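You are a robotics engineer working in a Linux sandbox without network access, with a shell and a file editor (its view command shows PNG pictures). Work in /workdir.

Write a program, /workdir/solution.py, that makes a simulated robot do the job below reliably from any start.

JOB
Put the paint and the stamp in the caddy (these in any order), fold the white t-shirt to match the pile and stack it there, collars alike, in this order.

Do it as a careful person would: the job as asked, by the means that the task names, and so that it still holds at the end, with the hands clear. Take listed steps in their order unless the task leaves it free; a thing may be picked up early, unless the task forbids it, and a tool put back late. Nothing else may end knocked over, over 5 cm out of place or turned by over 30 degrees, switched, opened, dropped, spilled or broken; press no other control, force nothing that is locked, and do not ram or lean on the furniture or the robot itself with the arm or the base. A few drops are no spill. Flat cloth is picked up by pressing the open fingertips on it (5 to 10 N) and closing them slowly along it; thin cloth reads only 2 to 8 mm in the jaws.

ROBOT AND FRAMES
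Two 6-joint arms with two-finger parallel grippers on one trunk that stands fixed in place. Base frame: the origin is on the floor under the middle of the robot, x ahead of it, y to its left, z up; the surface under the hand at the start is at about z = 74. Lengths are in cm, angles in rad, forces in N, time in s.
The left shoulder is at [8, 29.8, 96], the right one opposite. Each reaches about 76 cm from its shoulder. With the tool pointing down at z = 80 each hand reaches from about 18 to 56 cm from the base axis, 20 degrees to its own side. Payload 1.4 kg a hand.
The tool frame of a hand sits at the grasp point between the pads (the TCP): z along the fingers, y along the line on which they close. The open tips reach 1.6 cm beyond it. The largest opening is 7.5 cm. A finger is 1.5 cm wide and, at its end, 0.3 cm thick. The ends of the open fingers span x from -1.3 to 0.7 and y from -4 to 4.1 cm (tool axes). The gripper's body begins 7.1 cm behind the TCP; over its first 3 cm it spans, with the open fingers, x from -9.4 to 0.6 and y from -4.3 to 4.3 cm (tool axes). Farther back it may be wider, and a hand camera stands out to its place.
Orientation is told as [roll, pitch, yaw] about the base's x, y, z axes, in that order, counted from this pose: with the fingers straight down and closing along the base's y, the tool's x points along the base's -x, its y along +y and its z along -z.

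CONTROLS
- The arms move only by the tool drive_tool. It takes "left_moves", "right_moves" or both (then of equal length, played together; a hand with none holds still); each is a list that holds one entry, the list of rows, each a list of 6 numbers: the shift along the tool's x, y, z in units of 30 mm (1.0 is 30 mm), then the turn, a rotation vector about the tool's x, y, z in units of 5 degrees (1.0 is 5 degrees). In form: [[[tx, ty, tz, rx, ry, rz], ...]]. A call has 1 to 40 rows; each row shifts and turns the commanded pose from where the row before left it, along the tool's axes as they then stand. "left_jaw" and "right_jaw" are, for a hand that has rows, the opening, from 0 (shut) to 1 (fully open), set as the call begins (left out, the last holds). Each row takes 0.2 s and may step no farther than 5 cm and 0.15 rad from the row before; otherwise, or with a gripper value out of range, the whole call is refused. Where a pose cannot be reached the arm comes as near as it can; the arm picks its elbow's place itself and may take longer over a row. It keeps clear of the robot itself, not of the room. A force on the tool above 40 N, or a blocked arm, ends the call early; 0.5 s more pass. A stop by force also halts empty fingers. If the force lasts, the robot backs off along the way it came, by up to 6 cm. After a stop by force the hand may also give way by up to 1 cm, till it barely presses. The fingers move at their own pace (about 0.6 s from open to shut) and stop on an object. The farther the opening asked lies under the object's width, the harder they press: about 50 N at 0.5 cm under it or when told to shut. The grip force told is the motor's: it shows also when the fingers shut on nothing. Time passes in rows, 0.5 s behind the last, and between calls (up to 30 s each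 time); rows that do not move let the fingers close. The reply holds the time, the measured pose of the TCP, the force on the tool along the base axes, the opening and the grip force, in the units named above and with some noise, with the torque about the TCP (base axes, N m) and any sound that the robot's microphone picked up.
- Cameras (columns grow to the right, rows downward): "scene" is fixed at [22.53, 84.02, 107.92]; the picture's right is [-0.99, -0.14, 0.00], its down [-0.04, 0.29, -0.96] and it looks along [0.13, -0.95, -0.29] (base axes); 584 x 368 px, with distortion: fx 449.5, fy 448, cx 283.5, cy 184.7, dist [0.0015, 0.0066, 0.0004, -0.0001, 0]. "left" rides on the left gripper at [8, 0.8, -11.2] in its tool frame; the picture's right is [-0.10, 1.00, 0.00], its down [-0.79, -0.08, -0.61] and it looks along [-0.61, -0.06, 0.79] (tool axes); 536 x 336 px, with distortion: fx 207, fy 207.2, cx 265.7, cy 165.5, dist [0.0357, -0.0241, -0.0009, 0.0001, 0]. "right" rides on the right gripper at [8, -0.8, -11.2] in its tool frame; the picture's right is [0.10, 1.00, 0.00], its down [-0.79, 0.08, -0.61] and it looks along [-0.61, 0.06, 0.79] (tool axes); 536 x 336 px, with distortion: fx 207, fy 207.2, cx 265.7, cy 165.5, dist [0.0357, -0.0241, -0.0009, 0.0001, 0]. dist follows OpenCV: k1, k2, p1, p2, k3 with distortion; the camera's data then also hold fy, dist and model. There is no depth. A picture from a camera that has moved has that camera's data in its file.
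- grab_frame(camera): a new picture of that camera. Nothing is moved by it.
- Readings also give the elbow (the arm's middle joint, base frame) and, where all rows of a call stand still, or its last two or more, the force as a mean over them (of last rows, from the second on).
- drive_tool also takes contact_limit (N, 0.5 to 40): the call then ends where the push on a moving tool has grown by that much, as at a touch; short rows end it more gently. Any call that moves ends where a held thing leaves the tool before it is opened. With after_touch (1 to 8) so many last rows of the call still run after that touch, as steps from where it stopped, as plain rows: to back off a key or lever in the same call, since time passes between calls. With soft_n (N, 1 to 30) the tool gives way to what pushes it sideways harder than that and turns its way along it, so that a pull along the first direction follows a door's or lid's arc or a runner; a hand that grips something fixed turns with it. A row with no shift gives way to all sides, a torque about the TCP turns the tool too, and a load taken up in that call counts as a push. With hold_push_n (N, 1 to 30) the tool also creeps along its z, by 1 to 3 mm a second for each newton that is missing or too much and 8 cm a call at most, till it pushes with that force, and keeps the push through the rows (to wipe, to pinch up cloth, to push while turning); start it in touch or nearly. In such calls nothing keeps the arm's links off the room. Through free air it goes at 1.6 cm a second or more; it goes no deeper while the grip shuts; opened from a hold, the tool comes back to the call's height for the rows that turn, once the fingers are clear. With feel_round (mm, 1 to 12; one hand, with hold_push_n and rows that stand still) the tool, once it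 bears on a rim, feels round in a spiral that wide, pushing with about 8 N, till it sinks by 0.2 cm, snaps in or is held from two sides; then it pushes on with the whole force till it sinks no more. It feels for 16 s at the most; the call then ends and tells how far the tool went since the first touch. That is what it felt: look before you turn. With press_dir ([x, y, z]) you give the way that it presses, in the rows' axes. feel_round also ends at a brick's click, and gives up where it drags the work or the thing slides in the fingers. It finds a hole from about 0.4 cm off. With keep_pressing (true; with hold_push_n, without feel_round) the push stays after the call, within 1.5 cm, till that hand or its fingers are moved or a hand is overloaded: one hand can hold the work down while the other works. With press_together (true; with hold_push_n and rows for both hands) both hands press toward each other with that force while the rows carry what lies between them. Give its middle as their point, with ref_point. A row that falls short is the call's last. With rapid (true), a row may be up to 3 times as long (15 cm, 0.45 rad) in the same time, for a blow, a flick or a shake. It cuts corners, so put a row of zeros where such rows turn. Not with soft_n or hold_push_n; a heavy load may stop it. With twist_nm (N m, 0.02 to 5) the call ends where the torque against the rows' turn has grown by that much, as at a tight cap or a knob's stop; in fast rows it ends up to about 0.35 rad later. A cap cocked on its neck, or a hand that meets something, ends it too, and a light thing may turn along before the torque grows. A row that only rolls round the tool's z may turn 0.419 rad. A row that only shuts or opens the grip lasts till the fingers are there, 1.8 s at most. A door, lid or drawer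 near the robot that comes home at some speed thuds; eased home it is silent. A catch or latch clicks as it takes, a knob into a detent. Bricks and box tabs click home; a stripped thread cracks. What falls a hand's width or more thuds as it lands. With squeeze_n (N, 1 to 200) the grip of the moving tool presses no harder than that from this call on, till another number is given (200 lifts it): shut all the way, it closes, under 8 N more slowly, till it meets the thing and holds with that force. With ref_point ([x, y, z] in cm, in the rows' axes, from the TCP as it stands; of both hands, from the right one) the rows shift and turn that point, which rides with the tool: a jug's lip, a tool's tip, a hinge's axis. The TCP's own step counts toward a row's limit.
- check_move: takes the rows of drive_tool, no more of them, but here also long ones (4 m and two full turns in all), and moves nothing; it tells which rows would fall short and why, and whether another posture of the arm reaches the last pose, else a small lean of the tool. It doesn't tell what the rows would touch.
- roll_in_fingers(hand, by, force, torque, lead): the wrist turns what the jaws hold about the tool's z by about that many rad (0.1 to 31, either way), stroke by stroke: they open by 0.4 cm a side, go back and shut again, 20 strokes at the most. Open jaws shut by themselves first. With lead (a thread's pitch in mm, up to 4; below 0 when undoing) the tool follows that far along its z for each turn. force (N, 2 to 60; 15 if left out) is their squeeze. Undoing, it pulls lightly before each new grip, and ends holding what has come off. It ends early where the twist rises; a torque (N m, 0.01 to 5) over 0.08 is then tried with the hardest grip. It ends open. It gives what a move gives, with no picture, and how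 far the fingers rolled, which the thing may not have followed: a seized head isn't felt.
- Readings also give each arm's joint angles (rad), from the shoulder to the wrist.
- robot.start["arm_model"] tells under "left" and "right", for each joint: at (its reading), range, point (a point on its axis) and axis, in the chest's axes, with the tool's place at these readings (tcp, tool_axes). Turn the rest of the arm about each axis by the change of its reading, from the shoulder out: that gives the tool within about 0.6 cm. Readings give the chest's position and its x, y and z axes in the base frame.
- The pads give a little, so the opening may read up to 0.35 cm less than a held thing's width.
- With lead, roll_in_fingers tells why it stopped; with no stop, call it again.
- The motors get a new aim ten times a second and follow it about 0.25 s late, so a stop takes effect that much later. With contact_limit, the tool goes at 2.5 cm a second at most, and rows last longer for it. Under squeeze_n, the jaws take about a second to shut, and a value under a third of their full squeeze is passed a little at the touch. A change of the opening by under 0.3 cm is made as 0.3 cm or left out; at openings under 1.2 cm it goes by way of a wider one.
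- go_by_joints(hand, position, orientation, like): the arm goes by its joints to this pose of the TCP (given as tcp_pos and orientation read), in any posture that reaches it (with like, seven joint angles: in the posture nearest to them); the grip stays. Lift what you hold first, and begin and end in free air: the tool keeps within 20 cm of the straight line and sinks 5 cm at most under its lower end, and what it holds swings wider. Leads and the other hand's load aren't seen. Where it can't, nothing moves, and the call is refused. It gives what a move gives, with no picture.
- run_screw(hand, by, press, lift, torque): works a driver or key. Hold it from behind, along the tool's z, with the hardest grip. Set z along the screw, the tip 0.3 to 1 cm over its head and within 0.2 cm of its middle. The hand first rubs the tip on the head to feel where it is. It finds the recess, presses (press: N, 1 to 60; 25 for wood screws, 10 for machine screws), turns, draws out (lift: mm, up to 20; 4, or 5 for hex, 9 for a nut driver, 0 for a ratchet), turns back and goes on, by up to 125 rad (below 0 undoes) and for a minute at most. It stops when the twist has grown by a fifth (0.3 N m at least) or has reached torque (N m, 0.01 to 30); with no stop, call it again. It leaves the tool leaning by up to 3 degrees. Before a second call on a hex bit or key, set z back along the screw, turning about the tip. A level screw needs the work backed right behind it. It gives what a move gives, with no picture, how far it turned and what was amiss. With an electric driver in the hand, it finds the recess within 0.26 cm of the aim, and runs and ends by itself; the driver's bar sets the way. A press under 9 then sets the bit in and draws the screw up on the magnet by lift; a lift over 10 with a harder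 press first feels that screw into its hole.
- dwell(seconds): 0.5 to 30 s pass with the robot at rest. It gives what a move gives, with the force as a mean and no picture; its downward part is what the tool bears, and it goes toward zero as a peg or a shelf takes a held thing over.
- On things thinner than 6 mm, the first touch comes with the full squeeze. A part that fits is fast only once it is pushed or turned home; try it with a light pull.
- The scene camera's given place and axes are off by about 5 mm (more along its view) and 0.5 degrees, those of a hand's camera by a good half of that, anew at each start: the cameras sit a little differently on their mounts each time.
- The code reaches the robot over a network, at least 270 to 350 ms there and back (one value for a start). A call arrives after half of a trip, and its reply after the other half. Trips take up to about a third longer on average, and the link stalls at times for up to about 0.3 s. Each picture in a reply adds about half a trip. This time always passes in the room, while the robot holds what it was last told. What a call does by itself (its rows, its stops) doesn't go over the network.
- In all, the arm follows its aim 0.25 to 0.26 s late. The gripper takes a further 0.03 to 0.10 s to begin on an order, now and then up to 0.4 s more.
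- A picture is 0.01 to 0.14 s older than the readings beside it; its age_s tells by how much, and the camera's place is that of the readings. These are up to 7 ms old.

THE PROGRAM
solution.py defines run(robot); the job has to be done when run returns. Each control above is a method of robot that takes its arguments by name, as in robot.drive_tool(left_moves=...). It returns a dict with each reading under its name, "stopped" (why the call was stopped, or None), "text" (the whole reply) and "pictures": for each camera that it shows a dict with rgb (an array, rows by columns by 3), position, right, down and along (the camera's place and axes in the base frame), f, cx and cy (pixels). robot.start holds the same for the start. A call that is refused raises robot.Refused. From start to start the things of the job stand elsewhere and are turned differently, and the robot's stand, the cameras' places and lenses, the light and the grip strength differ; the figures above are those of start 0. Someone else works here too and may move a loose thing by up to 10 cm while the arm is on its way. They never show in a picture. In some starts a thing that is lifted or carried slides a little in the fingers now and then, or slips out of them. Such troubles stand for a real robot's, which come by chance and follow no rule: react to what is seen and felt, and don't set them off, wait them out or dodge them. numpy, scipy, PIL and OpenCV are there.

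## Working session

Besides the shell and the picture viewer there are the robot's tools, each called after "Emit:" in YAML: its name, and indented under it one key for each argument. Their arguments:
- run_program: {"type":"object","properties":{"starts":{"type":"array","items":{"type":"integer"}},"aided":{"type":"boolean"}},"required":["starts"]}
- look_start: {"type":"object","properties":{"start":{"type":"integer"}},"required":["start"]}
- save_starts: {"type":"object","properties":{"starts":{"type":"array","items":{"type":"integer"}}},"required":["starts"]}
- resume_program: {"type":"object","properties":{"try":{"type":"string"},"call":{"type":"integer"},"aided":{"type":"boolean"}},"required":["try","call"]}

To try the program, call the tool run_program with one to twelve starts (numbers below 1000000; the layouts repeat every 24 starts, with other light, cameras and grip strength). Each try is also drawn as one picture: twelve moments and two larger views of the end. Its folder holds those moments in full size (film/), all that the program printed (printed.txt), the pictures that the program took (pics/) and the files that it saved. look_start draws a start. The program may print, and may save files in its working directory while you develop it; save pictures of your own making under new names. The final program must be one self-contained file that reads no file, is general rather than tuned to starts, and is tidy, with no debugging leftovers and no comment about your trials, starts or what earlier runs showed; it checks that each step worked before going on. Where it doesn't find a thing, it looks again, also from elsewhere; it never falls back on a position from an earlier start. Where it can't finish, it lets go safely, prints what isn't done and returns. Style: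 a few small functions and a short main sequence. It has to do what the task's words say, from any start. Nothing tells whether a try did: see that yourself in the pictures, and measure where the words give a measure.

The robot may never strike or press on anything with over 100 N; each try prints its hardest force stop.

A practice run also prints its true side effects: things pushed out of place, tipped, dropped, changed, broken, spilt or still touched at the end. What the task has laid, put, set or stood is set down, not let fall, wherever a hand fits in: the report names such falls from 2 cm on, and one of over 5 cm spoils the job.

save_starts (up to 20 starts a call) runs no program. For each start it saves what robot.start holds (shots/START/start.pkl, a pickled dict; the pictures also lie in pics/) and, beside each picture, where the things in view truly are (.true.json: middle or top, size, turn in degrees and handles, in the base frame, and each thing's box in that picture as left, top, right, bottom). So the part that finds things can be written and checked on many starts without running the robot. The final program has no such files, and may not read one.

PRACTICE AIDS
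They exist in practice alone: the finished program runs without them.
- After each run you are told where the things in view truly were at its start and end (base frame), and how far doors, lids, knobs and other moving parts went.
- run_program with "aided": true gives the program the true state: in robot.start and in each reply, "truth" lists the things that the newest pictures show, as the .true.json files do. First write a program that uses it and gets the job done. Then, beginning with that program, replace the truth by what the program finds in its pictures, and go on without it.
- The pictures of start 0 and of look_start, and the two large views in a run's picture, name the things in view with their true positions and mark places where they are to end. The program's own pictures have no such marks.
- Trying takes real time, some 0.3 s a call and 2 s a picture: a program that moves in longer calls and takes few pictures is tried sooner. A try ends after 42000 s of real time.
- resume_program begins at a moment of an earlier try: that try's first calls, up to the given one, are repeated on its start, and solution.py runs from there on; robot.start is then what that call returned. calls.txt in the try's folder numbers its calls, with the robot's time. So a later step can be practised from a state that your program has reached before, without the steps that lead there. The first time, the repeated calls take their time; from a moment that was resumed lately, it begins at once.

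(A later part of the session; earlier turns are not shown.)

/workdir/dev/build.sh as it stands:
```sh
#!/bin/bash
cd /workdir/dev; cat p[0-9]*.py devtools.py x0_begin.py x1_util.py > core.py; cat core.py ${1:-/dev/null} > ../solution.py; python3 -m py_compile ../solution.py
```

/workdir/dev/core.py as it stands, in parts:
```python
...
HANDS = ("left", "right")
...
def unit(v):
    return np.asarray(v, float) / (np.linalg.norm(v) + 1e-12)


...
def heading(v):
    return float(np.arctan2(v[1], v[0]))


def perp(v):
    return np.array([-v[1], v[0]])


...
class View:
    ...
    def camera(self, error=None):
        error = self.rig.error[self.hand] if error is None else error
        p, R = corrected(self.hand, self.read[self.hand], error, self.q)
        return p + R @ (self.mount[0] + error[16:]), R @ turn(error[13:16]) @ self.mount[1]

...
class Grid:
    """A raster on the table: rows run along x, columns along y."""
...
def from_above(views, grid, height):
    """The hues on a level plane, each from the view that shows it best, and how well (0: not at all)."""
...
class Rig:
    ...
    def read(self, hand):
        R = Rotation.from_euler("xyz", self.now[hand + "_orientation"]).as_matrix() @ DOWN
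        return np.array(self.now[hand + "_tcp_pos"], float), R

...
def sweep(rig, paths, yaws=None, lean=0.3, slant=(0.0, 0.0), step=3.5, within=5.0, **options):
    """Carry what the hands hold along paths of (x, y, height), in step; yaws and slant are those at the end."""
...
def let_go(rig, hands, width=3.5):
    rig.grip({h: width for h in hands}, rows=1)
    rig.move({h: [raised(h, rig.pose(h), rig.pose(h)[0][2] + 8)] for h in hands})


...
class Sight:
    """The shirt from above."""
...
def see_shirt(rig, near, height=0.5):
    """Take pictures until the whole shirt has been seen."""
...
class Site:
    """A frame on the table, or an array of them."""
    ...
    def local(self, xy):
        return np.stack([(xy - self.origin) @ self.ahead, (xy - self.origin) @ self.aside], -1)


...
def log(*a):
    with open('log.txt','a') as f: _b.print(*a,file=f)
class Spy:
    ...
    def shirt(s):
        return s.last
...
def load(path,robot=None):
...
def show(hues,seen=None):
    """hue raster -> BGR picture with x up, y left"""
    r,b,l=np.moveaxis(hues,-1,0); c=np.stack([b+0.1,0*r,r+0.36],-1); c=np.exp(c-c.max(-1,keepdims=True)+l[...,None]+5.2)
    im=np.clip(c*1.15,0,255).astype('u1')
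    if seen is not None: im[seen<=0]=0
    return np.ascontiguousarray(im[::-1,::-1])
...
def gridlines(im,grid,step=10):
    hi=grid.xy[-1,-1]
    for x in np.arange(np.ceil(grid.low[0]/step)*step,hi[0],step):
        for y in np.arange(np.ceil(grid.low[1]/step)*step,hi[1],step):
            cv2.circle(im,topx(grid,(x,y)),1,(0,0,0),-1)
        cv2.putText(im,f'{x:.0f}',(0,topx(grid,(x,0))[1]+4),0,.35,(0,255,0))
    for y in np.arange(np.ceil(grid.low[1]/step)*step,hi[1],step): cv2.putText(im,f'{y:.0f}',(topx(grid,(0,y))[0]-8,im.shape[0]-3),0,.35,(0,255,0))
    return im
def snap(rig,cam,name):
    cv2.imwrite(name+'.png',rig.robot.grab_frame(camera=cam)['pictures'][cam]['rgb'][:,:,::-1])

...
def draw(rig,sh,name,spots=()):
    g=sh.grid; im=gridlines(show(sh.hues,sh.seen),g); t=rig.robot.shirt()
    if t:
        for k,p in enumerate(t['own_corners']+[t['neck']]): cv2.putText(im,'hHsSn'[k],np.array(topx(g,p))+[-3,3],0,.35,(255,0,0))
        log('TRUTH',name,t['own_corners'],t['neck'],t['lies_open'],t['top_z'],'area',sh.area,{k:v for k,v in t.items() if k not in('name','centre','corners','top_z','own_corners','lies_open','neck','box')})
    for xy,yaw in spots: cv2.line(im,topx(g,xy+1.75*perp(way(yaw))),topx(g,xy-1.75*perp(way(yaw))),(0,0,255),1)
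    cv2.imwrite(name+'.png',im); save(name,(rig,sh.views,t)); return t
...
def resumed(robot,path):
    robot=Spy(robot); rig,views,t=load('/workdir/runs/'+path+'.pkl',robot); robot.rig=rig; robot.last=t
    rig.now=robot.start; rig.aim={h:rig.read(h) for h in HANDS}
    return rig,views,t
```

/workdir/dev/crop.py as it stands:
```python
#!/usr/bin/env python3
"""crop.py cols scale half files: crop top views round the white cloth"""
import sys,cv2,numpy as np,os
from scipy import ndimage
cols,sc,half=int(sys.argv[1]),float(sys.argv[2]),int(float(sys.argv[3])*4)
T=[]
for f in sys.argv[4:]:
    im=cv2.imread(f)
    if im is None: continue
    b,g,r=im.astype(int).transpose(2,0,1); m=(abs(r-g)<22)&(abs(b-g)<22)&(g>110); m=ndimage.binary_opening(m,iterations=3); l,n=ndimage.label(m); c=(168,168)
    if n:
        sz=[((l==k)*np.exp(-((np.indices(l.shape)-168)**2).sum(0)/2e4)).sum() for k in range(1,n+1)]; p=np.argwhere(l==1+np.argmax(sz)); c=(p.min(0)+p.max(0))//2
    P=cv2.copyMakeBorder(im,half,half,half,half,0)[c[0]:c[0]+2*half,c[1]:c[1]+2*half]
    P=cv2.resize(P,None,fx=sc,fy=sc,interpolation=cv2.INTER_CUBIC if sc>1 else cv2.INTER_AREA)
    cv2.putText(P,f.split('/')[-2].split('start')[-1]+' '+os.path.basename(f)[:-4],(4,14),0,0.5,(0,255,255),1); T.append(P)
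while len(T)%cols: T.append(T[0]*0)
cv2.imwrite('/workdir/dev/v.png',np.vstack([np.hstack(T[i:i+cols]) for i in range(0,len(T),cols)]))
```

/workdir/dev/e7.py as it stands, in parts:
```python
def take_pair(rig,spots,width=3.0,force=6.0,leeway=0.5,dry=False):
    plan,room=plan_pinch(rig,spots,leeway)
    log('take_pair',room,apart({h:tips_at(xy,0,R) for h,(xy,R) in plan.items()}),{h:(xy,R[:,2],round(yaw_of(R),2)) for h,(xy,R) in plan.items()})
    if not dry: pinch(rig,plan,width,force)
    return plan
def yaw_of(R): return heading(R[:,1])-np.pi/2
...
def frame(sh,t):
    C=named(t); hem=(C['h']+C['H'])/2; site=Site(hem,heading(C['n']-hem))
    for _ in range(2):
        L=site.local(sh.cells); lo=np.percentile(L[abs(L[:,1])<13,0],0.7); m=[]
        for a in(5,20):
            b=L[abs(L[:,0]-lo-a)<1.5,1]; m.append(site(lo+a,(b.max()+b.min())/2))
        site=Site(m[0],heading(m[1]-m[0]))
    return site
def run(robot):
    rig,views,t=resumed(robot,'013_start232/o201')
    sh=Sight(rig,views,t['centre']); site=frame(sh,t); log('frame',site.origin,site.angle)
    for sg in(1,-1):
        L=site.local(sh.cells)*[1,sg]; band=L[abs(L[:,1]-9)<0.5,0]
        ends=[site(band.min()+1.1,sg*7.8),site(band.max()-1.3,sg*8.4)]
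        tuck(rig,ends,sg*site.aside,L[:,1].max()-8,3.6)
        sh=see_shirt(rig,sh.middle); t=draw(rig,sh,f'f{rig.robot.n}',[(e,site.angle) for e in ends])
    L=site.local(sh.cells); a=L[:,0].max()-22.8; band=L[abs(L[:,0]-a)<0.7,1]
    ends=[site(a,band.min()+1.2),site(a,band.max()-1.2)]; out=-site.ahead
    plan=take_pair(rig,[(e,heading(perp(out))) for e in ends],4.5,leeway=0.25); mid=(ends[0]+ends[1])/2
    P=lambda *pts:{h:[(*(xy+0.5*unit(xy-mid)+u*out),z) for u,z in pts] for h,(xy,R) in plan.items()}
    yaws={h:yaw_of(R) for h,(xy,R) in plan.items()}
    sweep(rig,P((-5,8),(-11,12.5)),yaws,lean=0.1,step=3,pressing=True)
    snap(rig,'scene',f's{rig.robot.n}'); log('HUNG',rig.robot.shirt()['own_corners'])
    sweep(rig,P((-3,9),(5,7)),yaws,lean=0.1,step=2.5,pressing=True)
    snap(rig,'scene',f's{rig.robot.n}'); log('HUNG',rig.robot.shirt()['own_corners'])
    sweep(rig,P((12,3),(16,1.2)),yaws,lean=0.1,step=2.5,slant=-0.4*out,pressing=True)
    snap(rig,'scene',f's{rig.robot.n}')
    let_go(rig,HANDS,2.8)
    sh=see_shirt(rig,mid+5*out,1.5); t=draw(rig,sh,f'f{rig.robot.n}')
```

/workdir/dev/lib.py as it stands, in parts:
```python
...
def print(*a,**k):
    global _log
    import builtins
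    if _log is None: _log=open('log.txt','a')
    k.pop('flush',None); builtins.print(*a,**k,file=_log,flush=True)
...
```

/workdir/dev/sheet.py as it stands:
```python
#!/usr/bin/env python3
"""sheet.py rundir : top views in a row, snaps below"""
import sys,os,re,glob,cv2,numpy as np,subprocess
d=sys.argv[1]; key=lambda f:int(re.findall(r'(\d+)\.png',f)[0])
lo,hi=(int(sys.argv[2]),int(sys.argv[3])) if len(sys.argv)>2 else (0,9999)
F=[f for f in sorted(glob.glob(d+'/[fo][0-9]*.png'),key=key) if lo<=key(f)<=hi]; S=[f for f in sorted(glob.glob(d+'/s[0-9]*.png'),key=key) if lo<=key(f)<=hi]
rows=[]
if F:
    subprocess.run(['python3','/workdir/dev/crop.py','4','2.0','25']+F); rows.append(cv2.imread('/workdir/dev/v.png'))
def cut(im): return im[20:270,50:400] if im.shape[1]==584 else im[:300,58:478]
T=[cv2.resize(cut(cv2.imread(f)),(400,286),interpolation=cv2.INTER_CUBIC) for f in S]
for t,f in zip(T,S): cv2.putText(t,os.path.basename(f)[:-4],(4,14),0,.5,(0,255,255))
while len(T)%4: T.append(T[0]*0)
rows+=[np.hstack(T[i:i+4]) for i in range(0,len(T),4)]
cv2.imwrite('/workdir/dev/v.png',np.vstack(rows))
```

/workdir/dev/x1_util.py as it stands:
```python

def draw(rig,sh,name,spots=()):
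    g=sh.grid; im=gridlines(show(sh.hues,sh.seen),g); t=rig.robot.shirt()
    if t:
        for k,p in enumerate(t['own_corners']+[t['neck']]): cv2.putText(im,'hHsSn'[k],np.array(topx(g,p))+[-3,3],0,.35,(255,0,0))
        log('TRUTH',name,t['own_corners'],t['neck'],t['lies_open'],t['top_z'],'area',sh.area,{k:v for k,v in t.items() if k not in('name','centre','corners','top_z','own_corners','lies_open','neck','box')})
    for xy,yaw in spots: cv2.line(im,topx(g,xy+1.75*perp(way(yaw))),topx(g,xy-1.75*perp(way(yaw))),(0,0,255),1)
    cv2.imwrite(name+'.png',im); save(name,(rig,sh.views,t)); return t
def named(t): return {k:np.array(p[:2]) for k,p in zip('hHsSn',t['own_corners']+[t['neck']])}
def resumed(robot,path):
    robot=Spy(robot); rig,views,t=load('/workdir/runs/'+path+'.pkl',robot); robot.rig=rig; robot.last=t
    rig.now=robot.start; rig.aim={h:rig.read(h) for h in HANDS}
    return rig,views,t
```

```bash
cd /workdir; for s in 23 47 71 95 119 143; do echo == $s; sed -n '/SLABS/,$p' runs/025_start$s/log.txt | grep -v look_at | cut -c1-220; done; python3 dev/mm.py 2>/dev/null; cat dev/mm.py; cat runs/025_start23/pics/000_scene.json 2>/dev/null| head -0; ls runs/025_start23/film
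```

```text
== 23
SLABS [([45.5, -45.2, 75.0], -95.0, 0), ([44.5, -45.3, 77.1], -92.0, 0)]
#44 t=71.0 w=92 travel | r [ 42.8  -47.92  83.48] F[5.2, -2.3, -0.1] o7.5 g0.1
#45 t=74.5 w=97  | r [ 41.62 -58.87  79.5 ] F[-3.9, 3.9, 2.1] o7.49 g0.0
#46 t=75.9 w=100 move | r [ 42.15 -59.7   85.17] F[-0.6, 0.7, -1.3] o7.5 g0.0
SLABS [([44.4, -55.8, 75.0], -95.0, 0), ([43.4, -55.8, 77.1], -93.0, 0)]
room 0.22061137317627103
#49 t=80.9 w=107 travel | r [ 26.65 -54.18  85.01] F[0.0, -0.3, 1.5] o7.5 g0.1
#50 t=82.3 w=109 move | r [ 26.65 -54.42  76.62] F[-0.2, 2.7, 3.1] o7.5 g0.1
#51 t=83.3 w=111 settle/move | r [ 26.57 -54.04  76.08] F[-0.2, -2.3, -1.4] o7.5 g0.2
#52 t=84.4 w=112 settle/move | r [ 26.67 -54.11  76.14] F[0.1, -1.9, 0.4] o7.5 g0.0
#53 t=86.9 w=116 move | r [ 35.66 -55.44  77.08] F[0.7, -0.2, 0.4] o7.5 g0.0 stops so far: 1, the hardest at 40 N stopped in row 9 (right hand): the force on the tool passed its limit at 40 N (the readings are from after
#55 t=89.0 w=120 move | r [ 34.52 -54.74  83.96] F[0.9, 1.2, -3.5] o7.5 g0.1 stops so far: 1, the hardest at 40 N
SLABS [([48.1, -56.9, 75.0], -97.0, 0), ([48.2, -57.2, 77.1], -94.0, 0)]
== 47
SLABS [([45.5, -45.2, 75.0], -95.0, 0), ([44.5, -45.3, 77.1], -92.0, 0)]
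room 0.15468021890959172
#44 t=74.7 w=92 travel | r [ 45.59 -59.77  83.48] F[-4.5, 4.9, -1.5] o7.5 g0.1
#45 t=76.1 w=93 move | r [ 43.89 -58.2   76.99] F[3.6, -3.5, -0.5] o7.5 g0.0
#46 t=77.2 w=94 settle/move | r [ 44.19 -58.38  76.53] F[-7.4, 7.4, 1.1] o7.5 g0.0
#47 t=78.3 w=95 settle/move | r [ 44.39 -58.8   76.46] F[-4.6, 4.7, -0.3] o7.5 g0.0
#48 t=81.2 w=106 move | r [ 45.41 -46.42  76.13] F[5.7, -4.3, -2.4] o7.5 g0.1
#50 t=83.4 w=123 move | r [ 45.05 -48.65  84.36] F[3.1, -3.0, -1.5] o7.5 g0.2
SLABS [([45.5, -36.5, 77.1], -93.0, 0)]
room -0.22999999999999998
== 71
SLABS [([45.5, -45.2, 75.0], -95.0, 0), ([44.5, -45.3, 77.1], -93.0, 0)]
room -0.27744850914021174
#44 t=73.4 w=97 travel | r [ 51.22 -59.24  86.71] F[-4.1, 4.4, 0.9] o7.49 g0.0 right hand out of reach, approached as far as the arm can: row 11 (row 11: the arm can't take that pose from this posture; short by 0.5 cm an
#45 t=74.5 w=98 move | r [ 50.76 -58.89  85.42] F[-0.8, 1.5, 0.0] o7.49 g0.1 right hand out of reach, approached as far as the arm can: row 1 (row 1: the arm can't take that pose from this posture; short by 1.7 cm and 0.
#46 t=75.8 w=99 settle/move | r [ 50.59 -58.86  84.83] F[-2.8, 3.1, 0.1] o7.49 g0.0 right hand out of reach, approached as far as the arm can: row 1 (row 1: the arm can't take that pose from this posture; short by 1.7 cm
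#47 t=76.8 w=100 settle/move | r [ 50.38 -58.72  84.18] F[-1.2, 1.0, 0.4] o7.49 g0.1 right hand out of reach, approached as far as the arm can: row 1 (row 1: the arm can't take that pose from this posture; short by 2.3 c
#48 t=78.1 w=101 move | r [ 50.4  -58.32  83.08] F[-3.0, 2.1, -0.1] o7.49 g0.1 right hand out of reach, approached as far as the arm can: row 2 (row 2: the arm can't take that pose from this posture; short by 1.4 cm and 
#50 t=80.9 w=107 move | r [ 54.2  -50.61  84.77] F[-2.7, 1.8, -2.1] o7.49 g0.1
SLABS [([45.4, -44.8, 75.0], -95.0, 0), ([45.4, -40.6, 77.1], -87.0, 0)]
room -0.22999999999999998
== 95
SLABS [([45.5, -45.2, 75.0], -95.0, 0), ([44.5, -45.3, 77.1], -93.0, 0)]
room 0.45396758123894954
#44 t=72.7 w=100 travel | r [ 37.94 -57.86  84.19] F[1.0, -1.6, 1.2] o7.5 g0.0
#45 t=74.1 w=101 move | r [ 37.95 -57.81  76.75] F[0.9, 0.1, 1.6] o7.5 g0.0
#46 t=75.1 w=102 settle/move | r [ 37.8  -57.64  76.19] F[0.8, -0.8, -0.2] o7.5 g0.1
#47 t=76.1 w=103 settle/move | r [ 37.87 -57.83  76.14] F[-1.3, 1.0, 0.8] o7.5 g0.1
#48 t=79.0 w=119 move | r [ 38.99 -45.24  76.15] F[1.9, -2.9, -0.7] o7.5 g0.0
#50 t=81.1 w=129 move | r [ 38.59 -47.55  84.16] F[-0.1, 0.4, -2.1] o7.5 g0.1
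SLABS [([47.1, -37.1, 75.0], -99.0, 0), ([46.5, -36.1, 77.1], -99.0, 0)]
room -0.24790488541025324
== 119
SLABS [([45.5, -45.2, 75.0], -95.0, 0), ([44.5, -45.3, 77.1], -92.0, 0)]
room 0.41088665395228957
#44 t=73.6 w=98 travel | r [ 39.77 -58.16  84.16] F[1.2, -1.2, 0.3] o7.5 g0.1
#45 t=75.0 w=99 move | r [ 39.83 -58.3   76.81] F[2.1, -0.5, 1.2] o7.5 g0.0
#46 t=77.9 w=111 move | r [ 44.98 -46.99  76.14] F[-1.9, 0.0, 0.2] o7.5 g0.0
#48 t=80.2 w=123 move | r [ 43.14 -48.86  84.21] F[-2.3, 2.1, -0.7] o7.5 g0.2
SLABS [([48.4, -37.6, 77.1], -94.0, 0)]
room -0.1300315487171644
== 143
SLABS [([45.5, -45.2, 75.0], -95.0, 0), ([44.5, -45.3, 77.1], -92.0, 0)]
room 0.45818141977297466
#44 t=73.5 w=96 travel | r [ 44.54 -58.16  83.91] F[2.0, -1.5, -0.1] o7.49 g0.1
#45 t=74.9 w=98 move | r [ 44.58 -58.29  76.72] F[-0.7, -0.4, 1.5] o7.49 g0.1
#46 t=76.0 w=99 settle/move | r [ 44.26 -58.04  76.14] F[4.7, -3.3, -0.5] o7.49 g0.1
#47 t=77.0 w=100 settle/move | r [ 44.2  -58.13  76.15] F[1.7, -1.4, -0.2] o7.49 g0.1
#48 t=79.9 w=114 move | r [ 45.52 -46.04  76.28] F[2.3, -2.0, 0.6] o7.49 g0.0
#50 t=82.0 w=128 move | r [ 45.   -47.92  84.26] F[-0.5, 1.0, -1.9] o7.49 g0.1
SLABS [([46.5, -36.5, 75.0], -95.0, 0), ([45.9, -35.6, 77.1], -94.0, 0)]
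room -0.14741048552547398
#!/usr/bin/env python3
"""montage: mm.py out cols scale files..."""
import sys,cv2,numpy as np,os
out,cols,sc=sys.argv[1],int(sys.argv[2]),float(sys.argv[3])
ims=[]
if os.path.exists(out): os.remove(out)
for f in sys.argv[4:]:
    if not os.path.exists(f): continue
    im=cv2.imread(f); im=cv2.resize(im,None,fx=sc,fy=sc,interpolation=cv2.INTER_CUBIC if sc>1 else cv2.INTER_AREA)
    cv2.putText(im,os.path.basename(f)[:-4] if len(set(map(os.path.dirname,sys.argv[4:])))==1 else f.split('/')[1][4:]+' '+os.path.basename(f)[:-4],(4,14),0,0.5,(0,255,255),1); ims.append(im)
H=max(i.shape[0] for i in ims);W=max(i.shape[1] for i in ims)
R=-(-len(ims)//cols);M=np.zeros((R*H,cols*W,3),np.uint8)
for k,i in enumerate(ims): M[k//cols*H:k//cols*H+i.shape[0],k%cols*W:k%cols*W+i.shape[1]]=i
cv2.imwrite(out,M)
00_0s.png
01_6s.png
02_18s.png
03_24s.png
04_31s.png
05_42s.png
06_49s.png
07_59s.png
08_69s.png
09_74s.png
10_87s.png
11_92s.png
```

```bash
cd /workdir/dev; python3 - <<'EOF'
s=open('e7.py').read()
s=s[:s.index('def run(robot):')]
open('x2_fold.py','w').write(s)
open('e11.py','w').write(s+'''
def zigzag(rig,sh,site,sg,goal,mode):
    L=site.local(sh.cells)*[1,sg]; band=L[abs(L[:,1]-8.5)<0.7,0]; out=sg*site.aside
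    if mode=='edge':
        ends=[site(band.min()+1.0,sg*8.3),site(band.max()-1.2,sg*8.5)]
        plan=take_pair(rig,[(e,site.angle+np.pi/2) for e in ends],5.5,leeway=0.3)
    else:
        ends=[site(band.min()+1.6,sg*8.3),site(band.max()-1.6,sg*8.5)]
        plan=take_pair(rig,[(e,site.angle) for e in ends],4.5,8,leeway=0.3)
    mid=(ends[0]+ends[1])/2
    P=lambda *pts:{h:[(*(xy+0.3*unit(xy-mid)+u*out),z) for u,z in pts] for h,(xy,R) in plan.items()}
    yaws={h:yaw_of(R) for h,(xy,R) in plan.items()}
    sweep(rig,P((-6,16),(-8,35)),yaws,lean=0.1,step=3,pressing=True)
    snap(rig,'scene',f's{rig.robot.n}'); log('HUNG',rig.robot.shirt()['own_corners'])
    sweep(rig,P((-3,35),(-17.5,18.5)),yaws,lean=0.1,step=2.5,pressing=True)
    snap(rig,'scene',f's{rig.robot.n}'); log('HUNG',rig.robot.shirt()['own_corners'])
    sweep(rig,P((-12,13),(-7,7)),yaws,lean=0.1,step=2.5,pressing=True)
    snap(rig,'scene',f's{rig.robot.n}'); log('HUNG',rig.robot.shirt()['own_corners'])
    sweep(rig,P((-3.5,3.3),(0.5,1.5)),yaws,lean=0.1,step=2.5,pressing=True)
    snap(rig,'scene',f's{rig.robot.n}')
    let_go(rig,HANDS,2.6)
    sh=see_shirt(rig,mid-9*out,1.5); t=draw(rig,sh,f'f{rig.robot.n}')
def run(robot):
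    rig,views,t=resumed(robot,'013_start232/o201')
    sh=Sight(rig,views,t['centre']); site=frame(sh,t); log('frame',site.origin,site.angle)
    L=site.local(sh.cells); lo=np.percentile(L[abs(L[:,1])<13,0],0.7); a=(L[:,0].max()+lo)/2-0.5; band=L[abs(L[:,0]-a+1)<0.7,1]; log(lo,L[:,0].max(),a)
    ends=[site(a,band.min()+1.3),site(a,band.max()-1.3)]; out=-site.ahead
    plan=take_pair(rig,[(e,heading(perp(out))) for e in ends],3.6,leeway=0.25); mid=(ends[0]+ends[1])/2
    P=lambda *pts:{h:[(*(xy+0.6*unit(xy-mid)+u*out),z) for u,z in pts] for h,(xy,R) in plan.items()}
    yaws={h:yaw_of(R) for h,(xy,R) in plan.items()}
    sweep(rig,P((-6,14),(-17,25)),yaws,lean=0.1,step=3,pressing=True)
    snap(rig,'scene',f's{rig.robot.n}'); log('HUNG',rig.robot.shirt()['own_corners'])
    sweep(rig,P((-13,19),(2,3),(7,1)),yaws,lean=0.1,step=2.5,pressing=True)
    let_go(rig,HANDS,2.4)
    sh=see_shirt(rig,mid-4*out,1.0); t=draw(rig,sh,f'f{rig.robot.n}')
    L=site.local(sh.cells); band=L[L[:,0]<L[:,0].min()+3,1]; site=Site(site(0,(band.min()+band.max())/2),site.angle)
    zigzag(rig,sh,site,1,None,'edge')
''')
EOF
./build.sh e11.py; python3 dry.py 013_start232/o201 2>&1 | cut -c1-170 | grep -v stop| head -24
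```

```text
frame [63.31 -2.23] -3.1237990742312607
-4.993926692641064 37.49389361467104 15.749983461014988
take_pair 0.36373468202834525 14.120034419104304 {'left': (array([47.31, 11.69]), array([ 0.  , -0.24, -0.97]), -1.55), 'right': (array([ 47.81, -16.73]), array([-0.  ,  
#1 t=384.9 w=1 take_pair/pinch/travel | l [47.29 12.36 79.17] F[4.1, -3.6, 0.6] o3.6 g0.1 | r [ 47.82 -17.4   79.17] F[-0.1, -0.6, 0.3] o3.6 g0.0 
#2 t=384.9 w=1 take_pair/pinch/move | l [47.29 12.36 77.67] F[4.1, -3.6, 0.6] o3.6 g0.1 | r [ 47.82 -17.4   77.67] F[-0.1, -0.6, 0.3] o3.6 g0.0 
#3 t=384.9 w=1 take_pair/pinch | l [46.23 12.82 76.05] F[4.1, -3.6, 0.6] o3.6 g0.1 | r [ 46.79 -17.74  75.8 ] F[-0.1, -0.6, 0.3] o3.6 g0.0 
#4 t=384.9 w=1 take_pair/pinch/grip | l [46.23 12.82 76.05] F[4.1, -3.6, 0.6] o0.3 g0.1 | r [ 46.79 -17.74  75.8 ] F[-0.1, -0.6, 0.3] o0.3 g0.0 
#5 t=384.9 w=1 take_pair/pinch/move | l [47.25 12.38 80.11] F[4.1, -3.6, 0.6] o0.3 g0.1 | r [ 47.82 -17.4   79.81] F[-0.1, -0.6, 0.3] o0.3 g0.0 
#6 t=384.9 w=1 sweep/move | l [ 30.12  12.42 101.75] F[4.1, -3.6, 0.6] o0.3 g0.1 | r [ 30.67 -18.01 101.58] F[-0.1, -0.6, 0.3] o0.3 g0.0 
HUNG [[69.3, 10.5, 74.9], [69.6, -17.9, 75.2], [37.1, -17.8, 74.1], [39.5, 13.0, 74.1]]
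#8 t=384.9 w=1 sweep/move | l [54.11 12.78 77.76] F[4.1, -3.6, 0.6] o0.3 g0.1 | r [ 54.67 -17.55  77.58] F[-0.1, -0.6, 0.3] o0.3 g0.0 
#9 t=384.9 w=1 let_go/grip | l [54.11 12.78 77.76] F[4.1, -3.6, 0.6] o2.4 g0.1 | r [ 54.67 -17.55  77.58] F[-0.1, -0.6, 0.3] o2.4 g0.0 
#10 t=384.9 w=1 let_go/move | l [54.02 12.82 86.87] F[4.1, -3.6, 0.6] o2.4 g0.1 | r [ 54.66 -17.55  86.55] F[-0.1, -0.6, 0.3] o2.4 g0.0 
#11 t=384.9 w=1 see_shirt/travel | l [ 29.6   34.16 100.68] F[4.1, -3.6, 0.6] o2.4 g0.1 | r [41.38 -4.18 92.58] F[-0.1, -0.6, 0.3] o7.5 g0.0 
#13 t=384.9 w=1 see_shirt/travel | l [49.89 14.12 96.35] F[4.1, -3.6, 0.6] o7.5 g0.1 | r [ 25.65 -43.76 100.35] F[-0.1, -0.6, 0.3] o7.5 g0.0 
#15 t=384.9 w=1 see_shirt/travel | l [50.71 10.53 95.64] F[4.1, -3.6, 0.6] o7.5 g0.1 | r [ 25.66 -43.76 100.21] F[-0.1, -0.6, 0.3] o7.5 g0.0 
#17 t=384.9 w=1 see_shirt/travel | l [52.14 13.06 95.55] F[4.1, -3.6, 0.6] o7.5 g0.1 | r [ 25.66 -43.76 100.13] F[-0.1, -0.6, 0.3] o7.5 g0.0 
#19 t=384.9 w=1 see_shirt/travel | l [51.06 11.8  95.3 ] F[4.1, -3.6, 0.6] o7.5 g0.1 | r [ 25.66 -43.77 100.08] F[-0.1, -0.6, 0.3] o7.5 g0.0 
#21 t=384.9 w=1 see_shirt/travel | l [51.57  9.14 95.78] F[4.1, -3.6, 0.6] o7.5 g0.1 | r [ 25.66 -43.77 100.05] F[-0.1, -0.6, 0.3] o7.5 g0.0 
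#23 t=384.9 w=1 see_shirt/travel | l [53.2  13.04 95.76] F[4.1, -3.6, 0.6] o7.5 g0.1 | r [ 25.66 -43.77 100.03] F[-0.1, -0.6, 0.3] o7.5 g0.0 
TRUTH f24 [[69.3, 10.5, 74.9], [69.6, -17.9, 75.2], [37.1, -17.8, 74.1], [39.5, 13.0, 74.1]] [27.7, -2.0, 74.2] 0.87 76.9 area 955.9375 {}
take_pair 0.15740889134611588 7.506538178036185 {'right': (array([59.07, -0.92]), array([ 0.21,  0.72, -0.67]), 1.29), 'left': (array([28.25, -1.67]), array([ 0.  , -0.24
#25 t=384.9 w=2 zigzag/take_pair/pinch/travel | l [28.24 -1.   79.19] F[4.1, -3.6, 0.6] o5.5 g0.1 | r [58.68 -2.26 78.96] F[-0.1, -0.6, 0.3] o5.5 g0.0 
#26 t=384.9 w=2 zigzag/take_pair/pinch/move | l [28.24 -1.   77.68] F[4.1, -3.6, 0.6] o5.5 g0.1 | r [58.68 -2.26 77.45] F[-0.1, -0.6, 0.3] o5.5 g0.0 
```

Emit:
resume_program:
  try: "013_start232"
  call: 201
  aided: true

```text
start 232: the program ran to its end; ended at 467 s after 39 calls; force stops 0; side effects: none; picture: runs/026_start232/film.png
truly, at the start (base frame, cm): paint middle [31.9, 19.3, 78.7], turned -107.0 degrees; caddy top [38.0, 33.5, 74.4], turned -90.0 degrees; stamp middle [30.8, 11.3, 77.1], turned -14.0 degrees; white t-shirt middle [39.5, -12.1, 76.2], its own corners (two of the hem, then the upper outer ends) [[34.9, -15.2, 74.3], [39.8, -11.4, 74.2], [43.7, -17.7, 74.1], [33.4, -1.4, 74.1]], the middle of its top edge [43.5, -7.9, 74.2], 22% lying open; caddy middle [38.0, 33.5, 75.7], turned -90.0 degrees
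truly, at the end (base frame, cm): paint middle [41.2, 32.5, 79.1], turned -80.0 degrees; caddy top [38.0, 33.5, 74.4], turned -90.0 degrees; stamp middle [35.1, 33.8, 77.5], turned 2.0 degrees; white t-shirt middle [46.4, -3.6, 75.2], its own corners (two of the hem, then the upper outer ends) [[36.3, 3.4, 74.2], [35.2, -10.2, 74.1], [42.5, -5.6, 74.1], [47.4, 4.2, 74.1]], the middle of its top edge [36.0, -3.6, 74.7], 33% lying open; folded yellow t-shirt middle [42.8, -45.7, 77.1], turned -77.0 degrees; caddy middle [38.0, 33.5, 75.7], turned -90.0 degrees; folded yellow t-shirt middle [43.8, -44.5, 75.0], turned -80.0 degrees
```

```bash
cd /workdir; cut -c1-250 runs/026_start232/log.txt | grep -v -E "stop |see_shirt"; python3 dev/sheet.py runs/026_start232
```

```text
frame [63.31 -2.23] -3.1237990742312607
-4.993926692641064 37.49389361467104 15.749983461014988
take_pair 0.36373468202834525 14.120034419104304 {'left': (array([47.31, 11.69]), array([ 0.  , -0.24, -0.97]), -1.55), 'right': (array([ 47.81, -16.73]), array([-0.  ,  0.24, -0.97]), -4.69)}
#1 t=390.5 w=5 take_pair/pinch/travel | l [47.2  12.67 80.05] F[-0.4, -0.1, 1.2] o3.6 g0.0 | r [ 47.98 -17.31  79.85] F[-0.1, -0.1, 1.0] o3.58 g0.0
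#2 t=391.6 w=7 take_pair/pinch/move | l [47.2  12.69 78.26] F[0.1, -0.3, 1.0] o3.6 g0.1 | r [ 47.85 -17.35  78.11] F[1.5, 0.8, 1.5] o3.58 g0.1
#3 t=393.5 w=20 take_pair/pinch | l [47.16 12.47 76.16] F[0.0, 0.7, 8.6] o3.6 g0.0 | r [ 47.8  -17.3   75.95] F[0.7, -0.1, 8.1] o3.58 g0.2
#4 t=399.3 w=76 take_pair/pinch/grip | l [46.88 12.53 76.13] F[-1.2, 0.4, 8.3] o0.32 g42.1 | r [ 47.68 -17.41  75.91] F[-1.6, -0.5, 7.5] o0.39 g21.5
#5 t=401.1 w=93 take_pair/pinch/move | l [46.86 12.42 77.64] F[4.6, -1.7, -1.6] o0.32 g42.0 | r [ 47.5  -17.51  77.5 ] F[0.1, -0.6, -1.2] o0.39 g21.6
#6 t=404.6 w=118 sweep/move | l [ 30.18  12.37 100.26] F[0.8, 0.7, -2.0] o0.32 g41.5 | r [ 30.93 -18.14 100.32] F[0.9, 0.8, 0.1] o0.39 g20.9
HUNG [[32.7, 10.4, 76.3], [36.2, -19.6, 78.7], [32.1, -20.0, 86.5], [34.1, 15.5, 86.6]]
#8 t=409.3 w=156 sweep/move | l [53.91 12.7  77.14] F[-8.3, 2.8, 1.5] o0.32 g41.9 | r [ 54.58 -17.53  76.98] F[-8.9, -3.3, 1.2] o0.39 g21.8
#9 t=411.0 w=173 let_go/grip | l [53.85 12.62 77.17] F[-3.5, 1.2, 0.3] o2.42 g0.1 | r [ 54.75 -17.48  76.93] F[-2.1, -1.1, 0.7] o2.38 g0.1
#10 t=412.6 w=182 let_go/move | l [53.61 12.78 84.68] F[-7.3, 3.0, -1.5] o2.42 g0.1 | r [ 54.62 -17.55  84.29] F[0.3, 0.1, -0.8] o2.38 g0.0
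TRUTH f16 [[34.2, 11.4, 75.2], [37.1, -18.6, 74.6], [43.1, -19.5, 74.1], [47.4, 15.8, 74.1]] [35.3, -2.6, 74.7] 0.5 77.2 area 752.0 {}
take_pair 0.10728527416401283 4.99102926682298 {'left': (array([ 54.56, -10.87]), array([ 0.23, -0.71, -0.67]), -1.25), 'right': (array([ 35.76, -11.41]), array([-0.01,  0.35, -0.94]), -4.69)}
#17 t=428.9 w=198 zigzag/take_pair/pinch/travel | l [54.27 -9.49 79.53] F[0.6, -0.8, 1.5] o5.47 g0.2 | r [ 35.89 -12.07  79.62] F[-0.9, -0.5, 0.6] o5.47 g0.1
#18 t=429.9 w=201 zigzag/take_pair/pinch/move | l [54.24 -9.5  77.95] F[3.5, -3.3, 0.3] o5.47 g0.1 | r [ 35.81 -12.13  77.86] F[0.0, -0.4, 1.0] o5.47 g0.1
#19 t=431.7 w=217 zigzag/take_pair/pinch | l [54.09 -9.97 76.05] F[-3.2, 3.3, 7.2] o5.47 g0.1 | r [ 35.82 -12.25  76.04] F[-1.0, -0.3, 10.8] o5.44 g0.0
#20 t=433.8 w=239 zigzag/take_pair/pinch/grip | l [ 53.49 -10.59  75.98] F[-3.5, 3.0, 6.9] o0.45 g52.4 | r [ 37.3  -11.87  76.12] F[0.9, -0.5, 5.7] o0.36 g51.8
#21 t=435.8 w=259 zigzag/take_pair/pinch/move | l [52.9  -9.93 76.92] F[5.9, -5.1, -2.0] o0.43 g52.1 | r [ 36.7  -12.2   78.02] F[0.5, -0.6, -1.2] o0.36 g52.2
#22 t=439.9 w=300 zigzag/sweep/move | l [ 51.81  -2.71 109.  ] F[0.6, -2.5, 3.8] o0.43 g51.7 | r [ 35.28  -5.2  109.82] F[5.8, 1.0, 1.3] o0.33 g52.0
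HUNG [[34.0, -2.7, 88.4], [35.1, -5.3, 102.6], [42.9, -8.9, 96.1], [45.9, 1.8, 79.1]]
#24 t=443.8 w=342 zigzag/sweep/move | l [52.39  6.96 94.33] F[0.2, -2.2, 1.1] o0.43 g51.7 | r [35.36  4.42 94.53] F[4.2, 1.9, 0.8] o0.33 g51.7
HUNG [[36.6, 3.6, 74.2], [34.9, 4.4, 87.2], [42.7, 1.2, 80.3], [47.4, 4.2, 74.1]]
#26 t=446.8 w=375 zigzag/sweep/move | l [52.53 -3.09 82.29] F[-8.1, 3.0, 0.4] o0.43 g51.9 | r [35.62 -5.   83.49] F[2.2, 1.6, 0.0] o0.32 g52.0
HUNG [[36.6, 3.6, 74.2], [34.7, -6.3, 76.8], [42.4, -4.4, 74.1], [47.4, 4.2, 74.1]]
#28 t=449.0 w=404 zigzag/sweep/move | l [ 53.07 -10.63  77.31] F[-10.5, 7.9, 2.6] o0.43 g52.6 | r [ 35.97 -11.92  78.29] F[3.1, 1.4, 1.1] o0.33 g51.7
#30 t=451.2 w=434 zigzag/let_go/grip | l [ 53.03 -10.9   77.61] F[5.0, -5.1, -0.5] o2.62 g0.2 | r [ 35.01 -12.45  77.58] F[1.6, 0.6, 0.8] o2.62 g0.1 left hand out of reach, approached as far as the arm can: row 1 (row 1: the arm can't take that pose 
#31 t=452.6 w=448 zigzag/let_go/move | l [ 54.09 -10.22  84.18] F[5.3, -5.0, -0.7] o2.62 g0.0 | r [ 34.41 -12.78  84.78] F[0.1, -1.4, -2.3] o2.62 g0.0
TRUTH f39 [[36.3, 3.4, 74.2], [35.2, -10.2, 74.1], [42.5, -5.6, 74.1], [47.4, 4.2, 74.1]] [36.0, -3.6, 74.7] 0.33 78.5 area 456.75 {}
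```

View /workdir/dev/v.png

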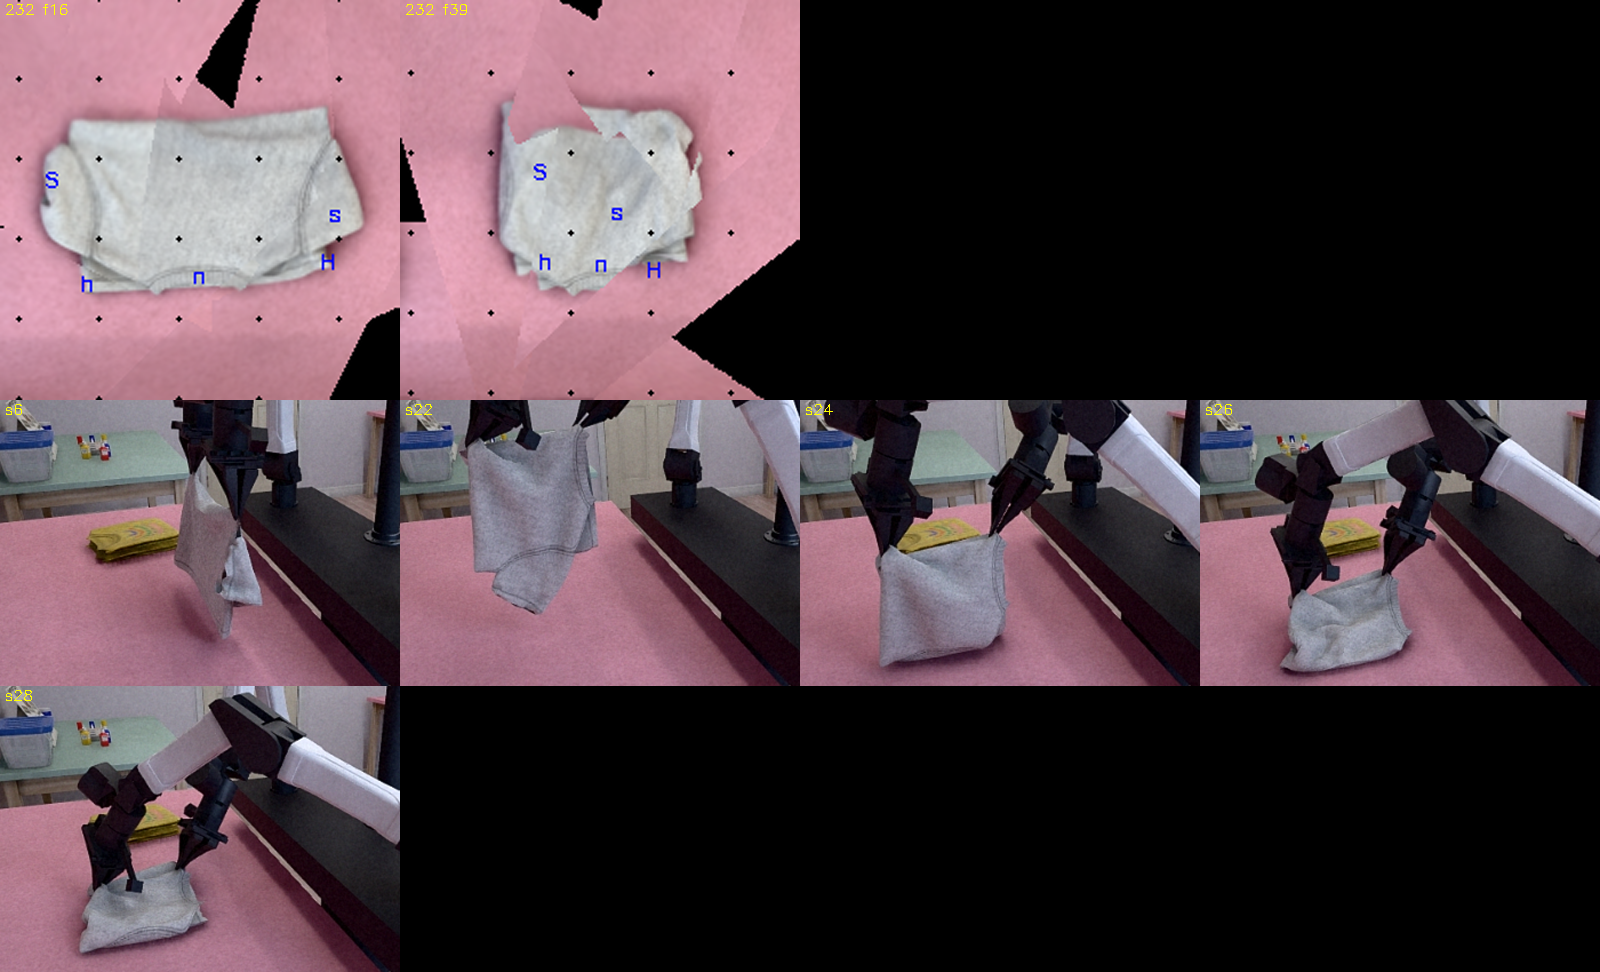

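```bash
cd /workdir; grep see_shirt runs/026_start232/log.txt | cut -c1-260; ls runs/026_start232/pics | tail -12; python3 dev/mm.py dev/v.png 3 1.0 $(ls runs/026_start232/pics/*.png | tail -4) runs/026_start232/film/11*.png
```

```text
#11 t=416.2 w=185 see_shirt/travel | l [ 29.93  34.11 100.18] F[4.0, -0.6, 1.2] o2.42 g0.1 | r [41.68 -4.12 92.14] F[-0.1, 0.3, -1.0] o7.47 g0.1
#13 t=420.1 w=189 see_shirt/travel | l [44.09 15.05 97.2 ] F[-3.0, 1.2, -1.6] o7.48 g0.1 | r [ 25.79 -43.68  99.98] F[2.2, -3.0, 1.1] o7.47 g0.2
#15 t=424.0 w=193 see_shirt/travel | l [30.   34.18 99.99] F[3.5, 0.5, 1.8] o7.48 g0.0 | r [ 40.9  -19.83  92.62] F[3.2, 1.0, 0.2] o7.47 g0.1
#32 t=458.3 w=453 zigzag/see_shirt/travel | l [ 30.85  34.26 100.05] F[1.3, 0.1, 1.4] o2.62 g0.1 | r [42.39 -3.91 91.52] F[-6.2, -3.9, -1.5] o7.5 g0.0
#34 t=460.3 w=455 zigzag/see_shirt/travel | l [30.35 34.38 99.98] F[0.9, 0.5, 0.7] o2.62 g0.0 | r [ 38.24 -10.16  91.2 ] F[2.5, 2.1, 0.6] o7.5 g0.2
#36 t=462.7 w=458 zigzag/see_shirt/travel | l [ 30.03  34.3  100.06] F[1.8, 0.4, 1.3] o2.62 g0.1 | r [ 49.48 -11.77  94.96] F[-0.7, 0.4, -0.9] o7.5 g0.0
#38 t=466.7 w=463 zigzag/see_shirt/travel | l [43.16 10.88 92.24] F[-3.0, 2.1, -0.5] o7.5 g0.0 | r [ 26.02 -43.8  100.03] F[2.4, -1.9, 1.0] o7.5 g0.0
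268_scene.json
268_scene.png
270_scene.json
270_scene.png
274_right.json
274_right.png
276_right.json
276_right.png
278_right.json
278_right.png
280_left.json
280_left.png
```

View /workdir/dev/v.png

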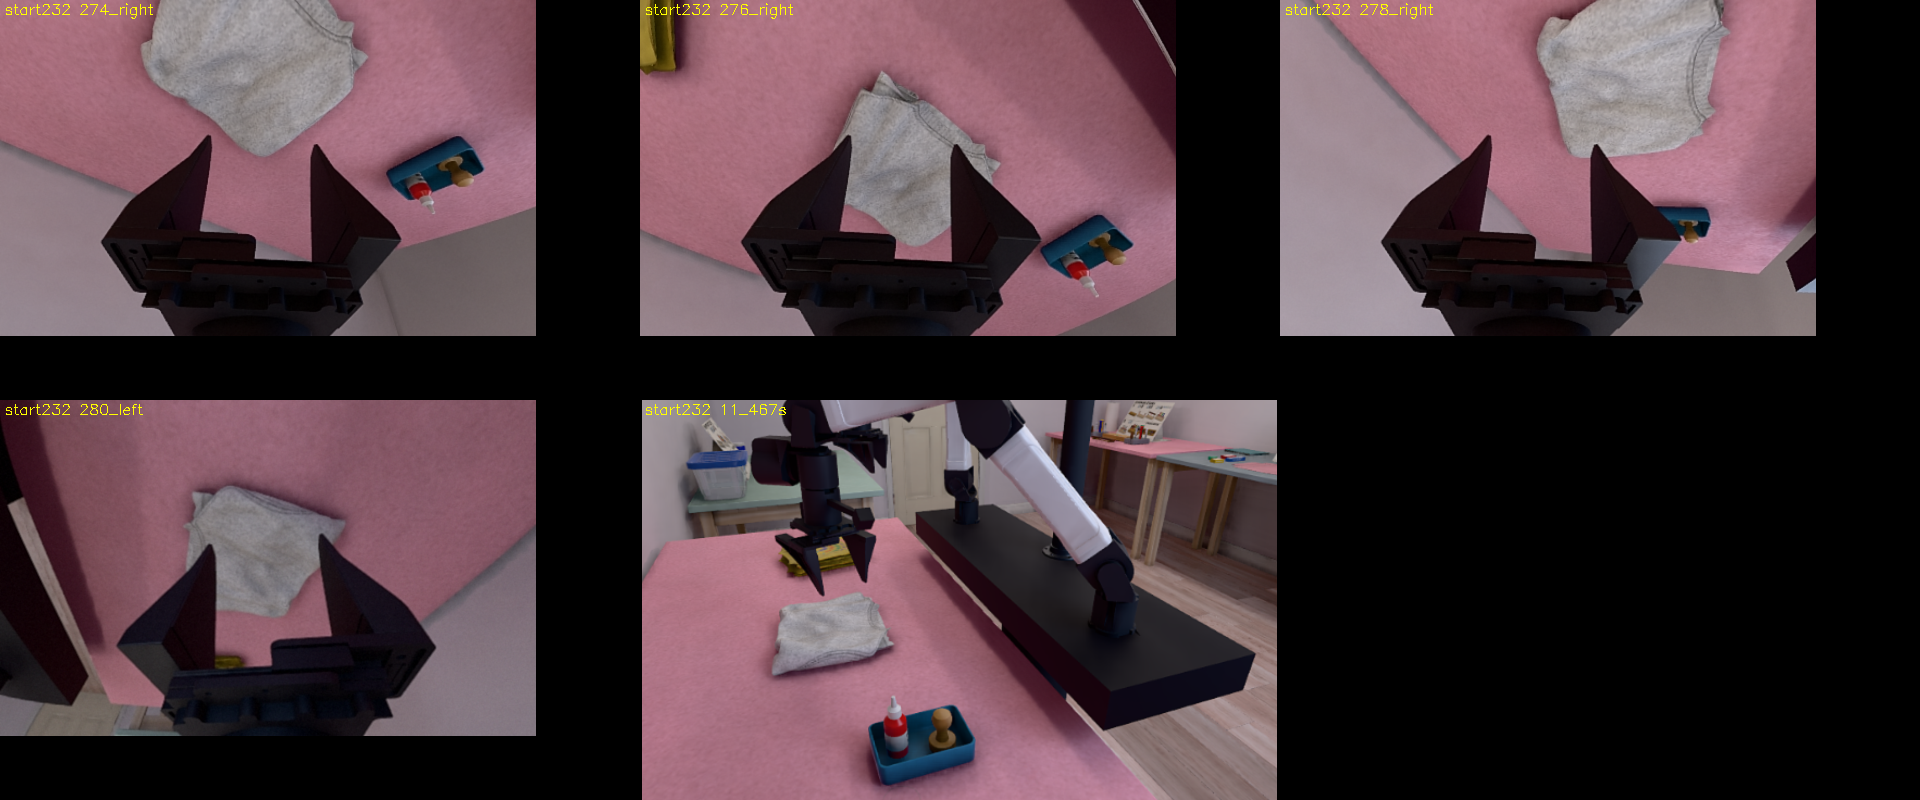

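```bash
cd /workdir/dev; cat > each.py <<'EOF'
import sys
exec(open('/workdir/dev/core.py').read())
rig,views,t=load(sys.argv[1]); hgt=float(sys.argv[2]); c=np.array(t['centre'][:2]); g=Grid(c-22,c+22,0.125)
T=[]
for v in views:
    print(v.hand,v.camera()[0],v.q,v.lens.get('age_s'),rig.now.get(v.hand+'_joint angles'))
    hu,se=from_above([v],g,hgt); T.append(gridlines(show(hu,se),g))
hu,se=from_above(views,g,hgt); T.append(gridlines(show(hu,se),g))
while len(T)%5: T.append(T[0]*0)
cv2.imwrite('/workdir/dev/v.png',np.vstack([np.hstack(T[i:i+5]) for i in range(0,len(T),5)]))
EOF
python3 each.py ../runs/026_start232/f39.pkl 1.5
```

```text
right [ 35.43  -9.65 102.2 ] [ 0.63  1.02  0.33  1.53 -0.05  0.02] 0.028 [-0.546, 0.07, 0.0, 1.695, 1.422, 1.627, 0.031]
right [ 31.77 -14.81 102.98] [ 0.56  0.76  0.84  1.42 -0.05  0.02] 0.03 [-0.546, 0.07, 0.0, 1.695, 1.422, 1.627, 0.031]
right [ 43.33 -20.85 104.03] [ 0.47  0.71  0.76  1.15 -0.06  0.68] 0.042 [-0.546, 0.07, 0.0, 1.695, 1.422, 1.627, 0.031]
left [ 40.71  18.73 102.76] [-0.53  0.77  0.76  1.37 -0.01 -0.63] 0.029 [0.527, 0.775, 0.0, 1.004, 1.365, 1.559, -0.632]
```

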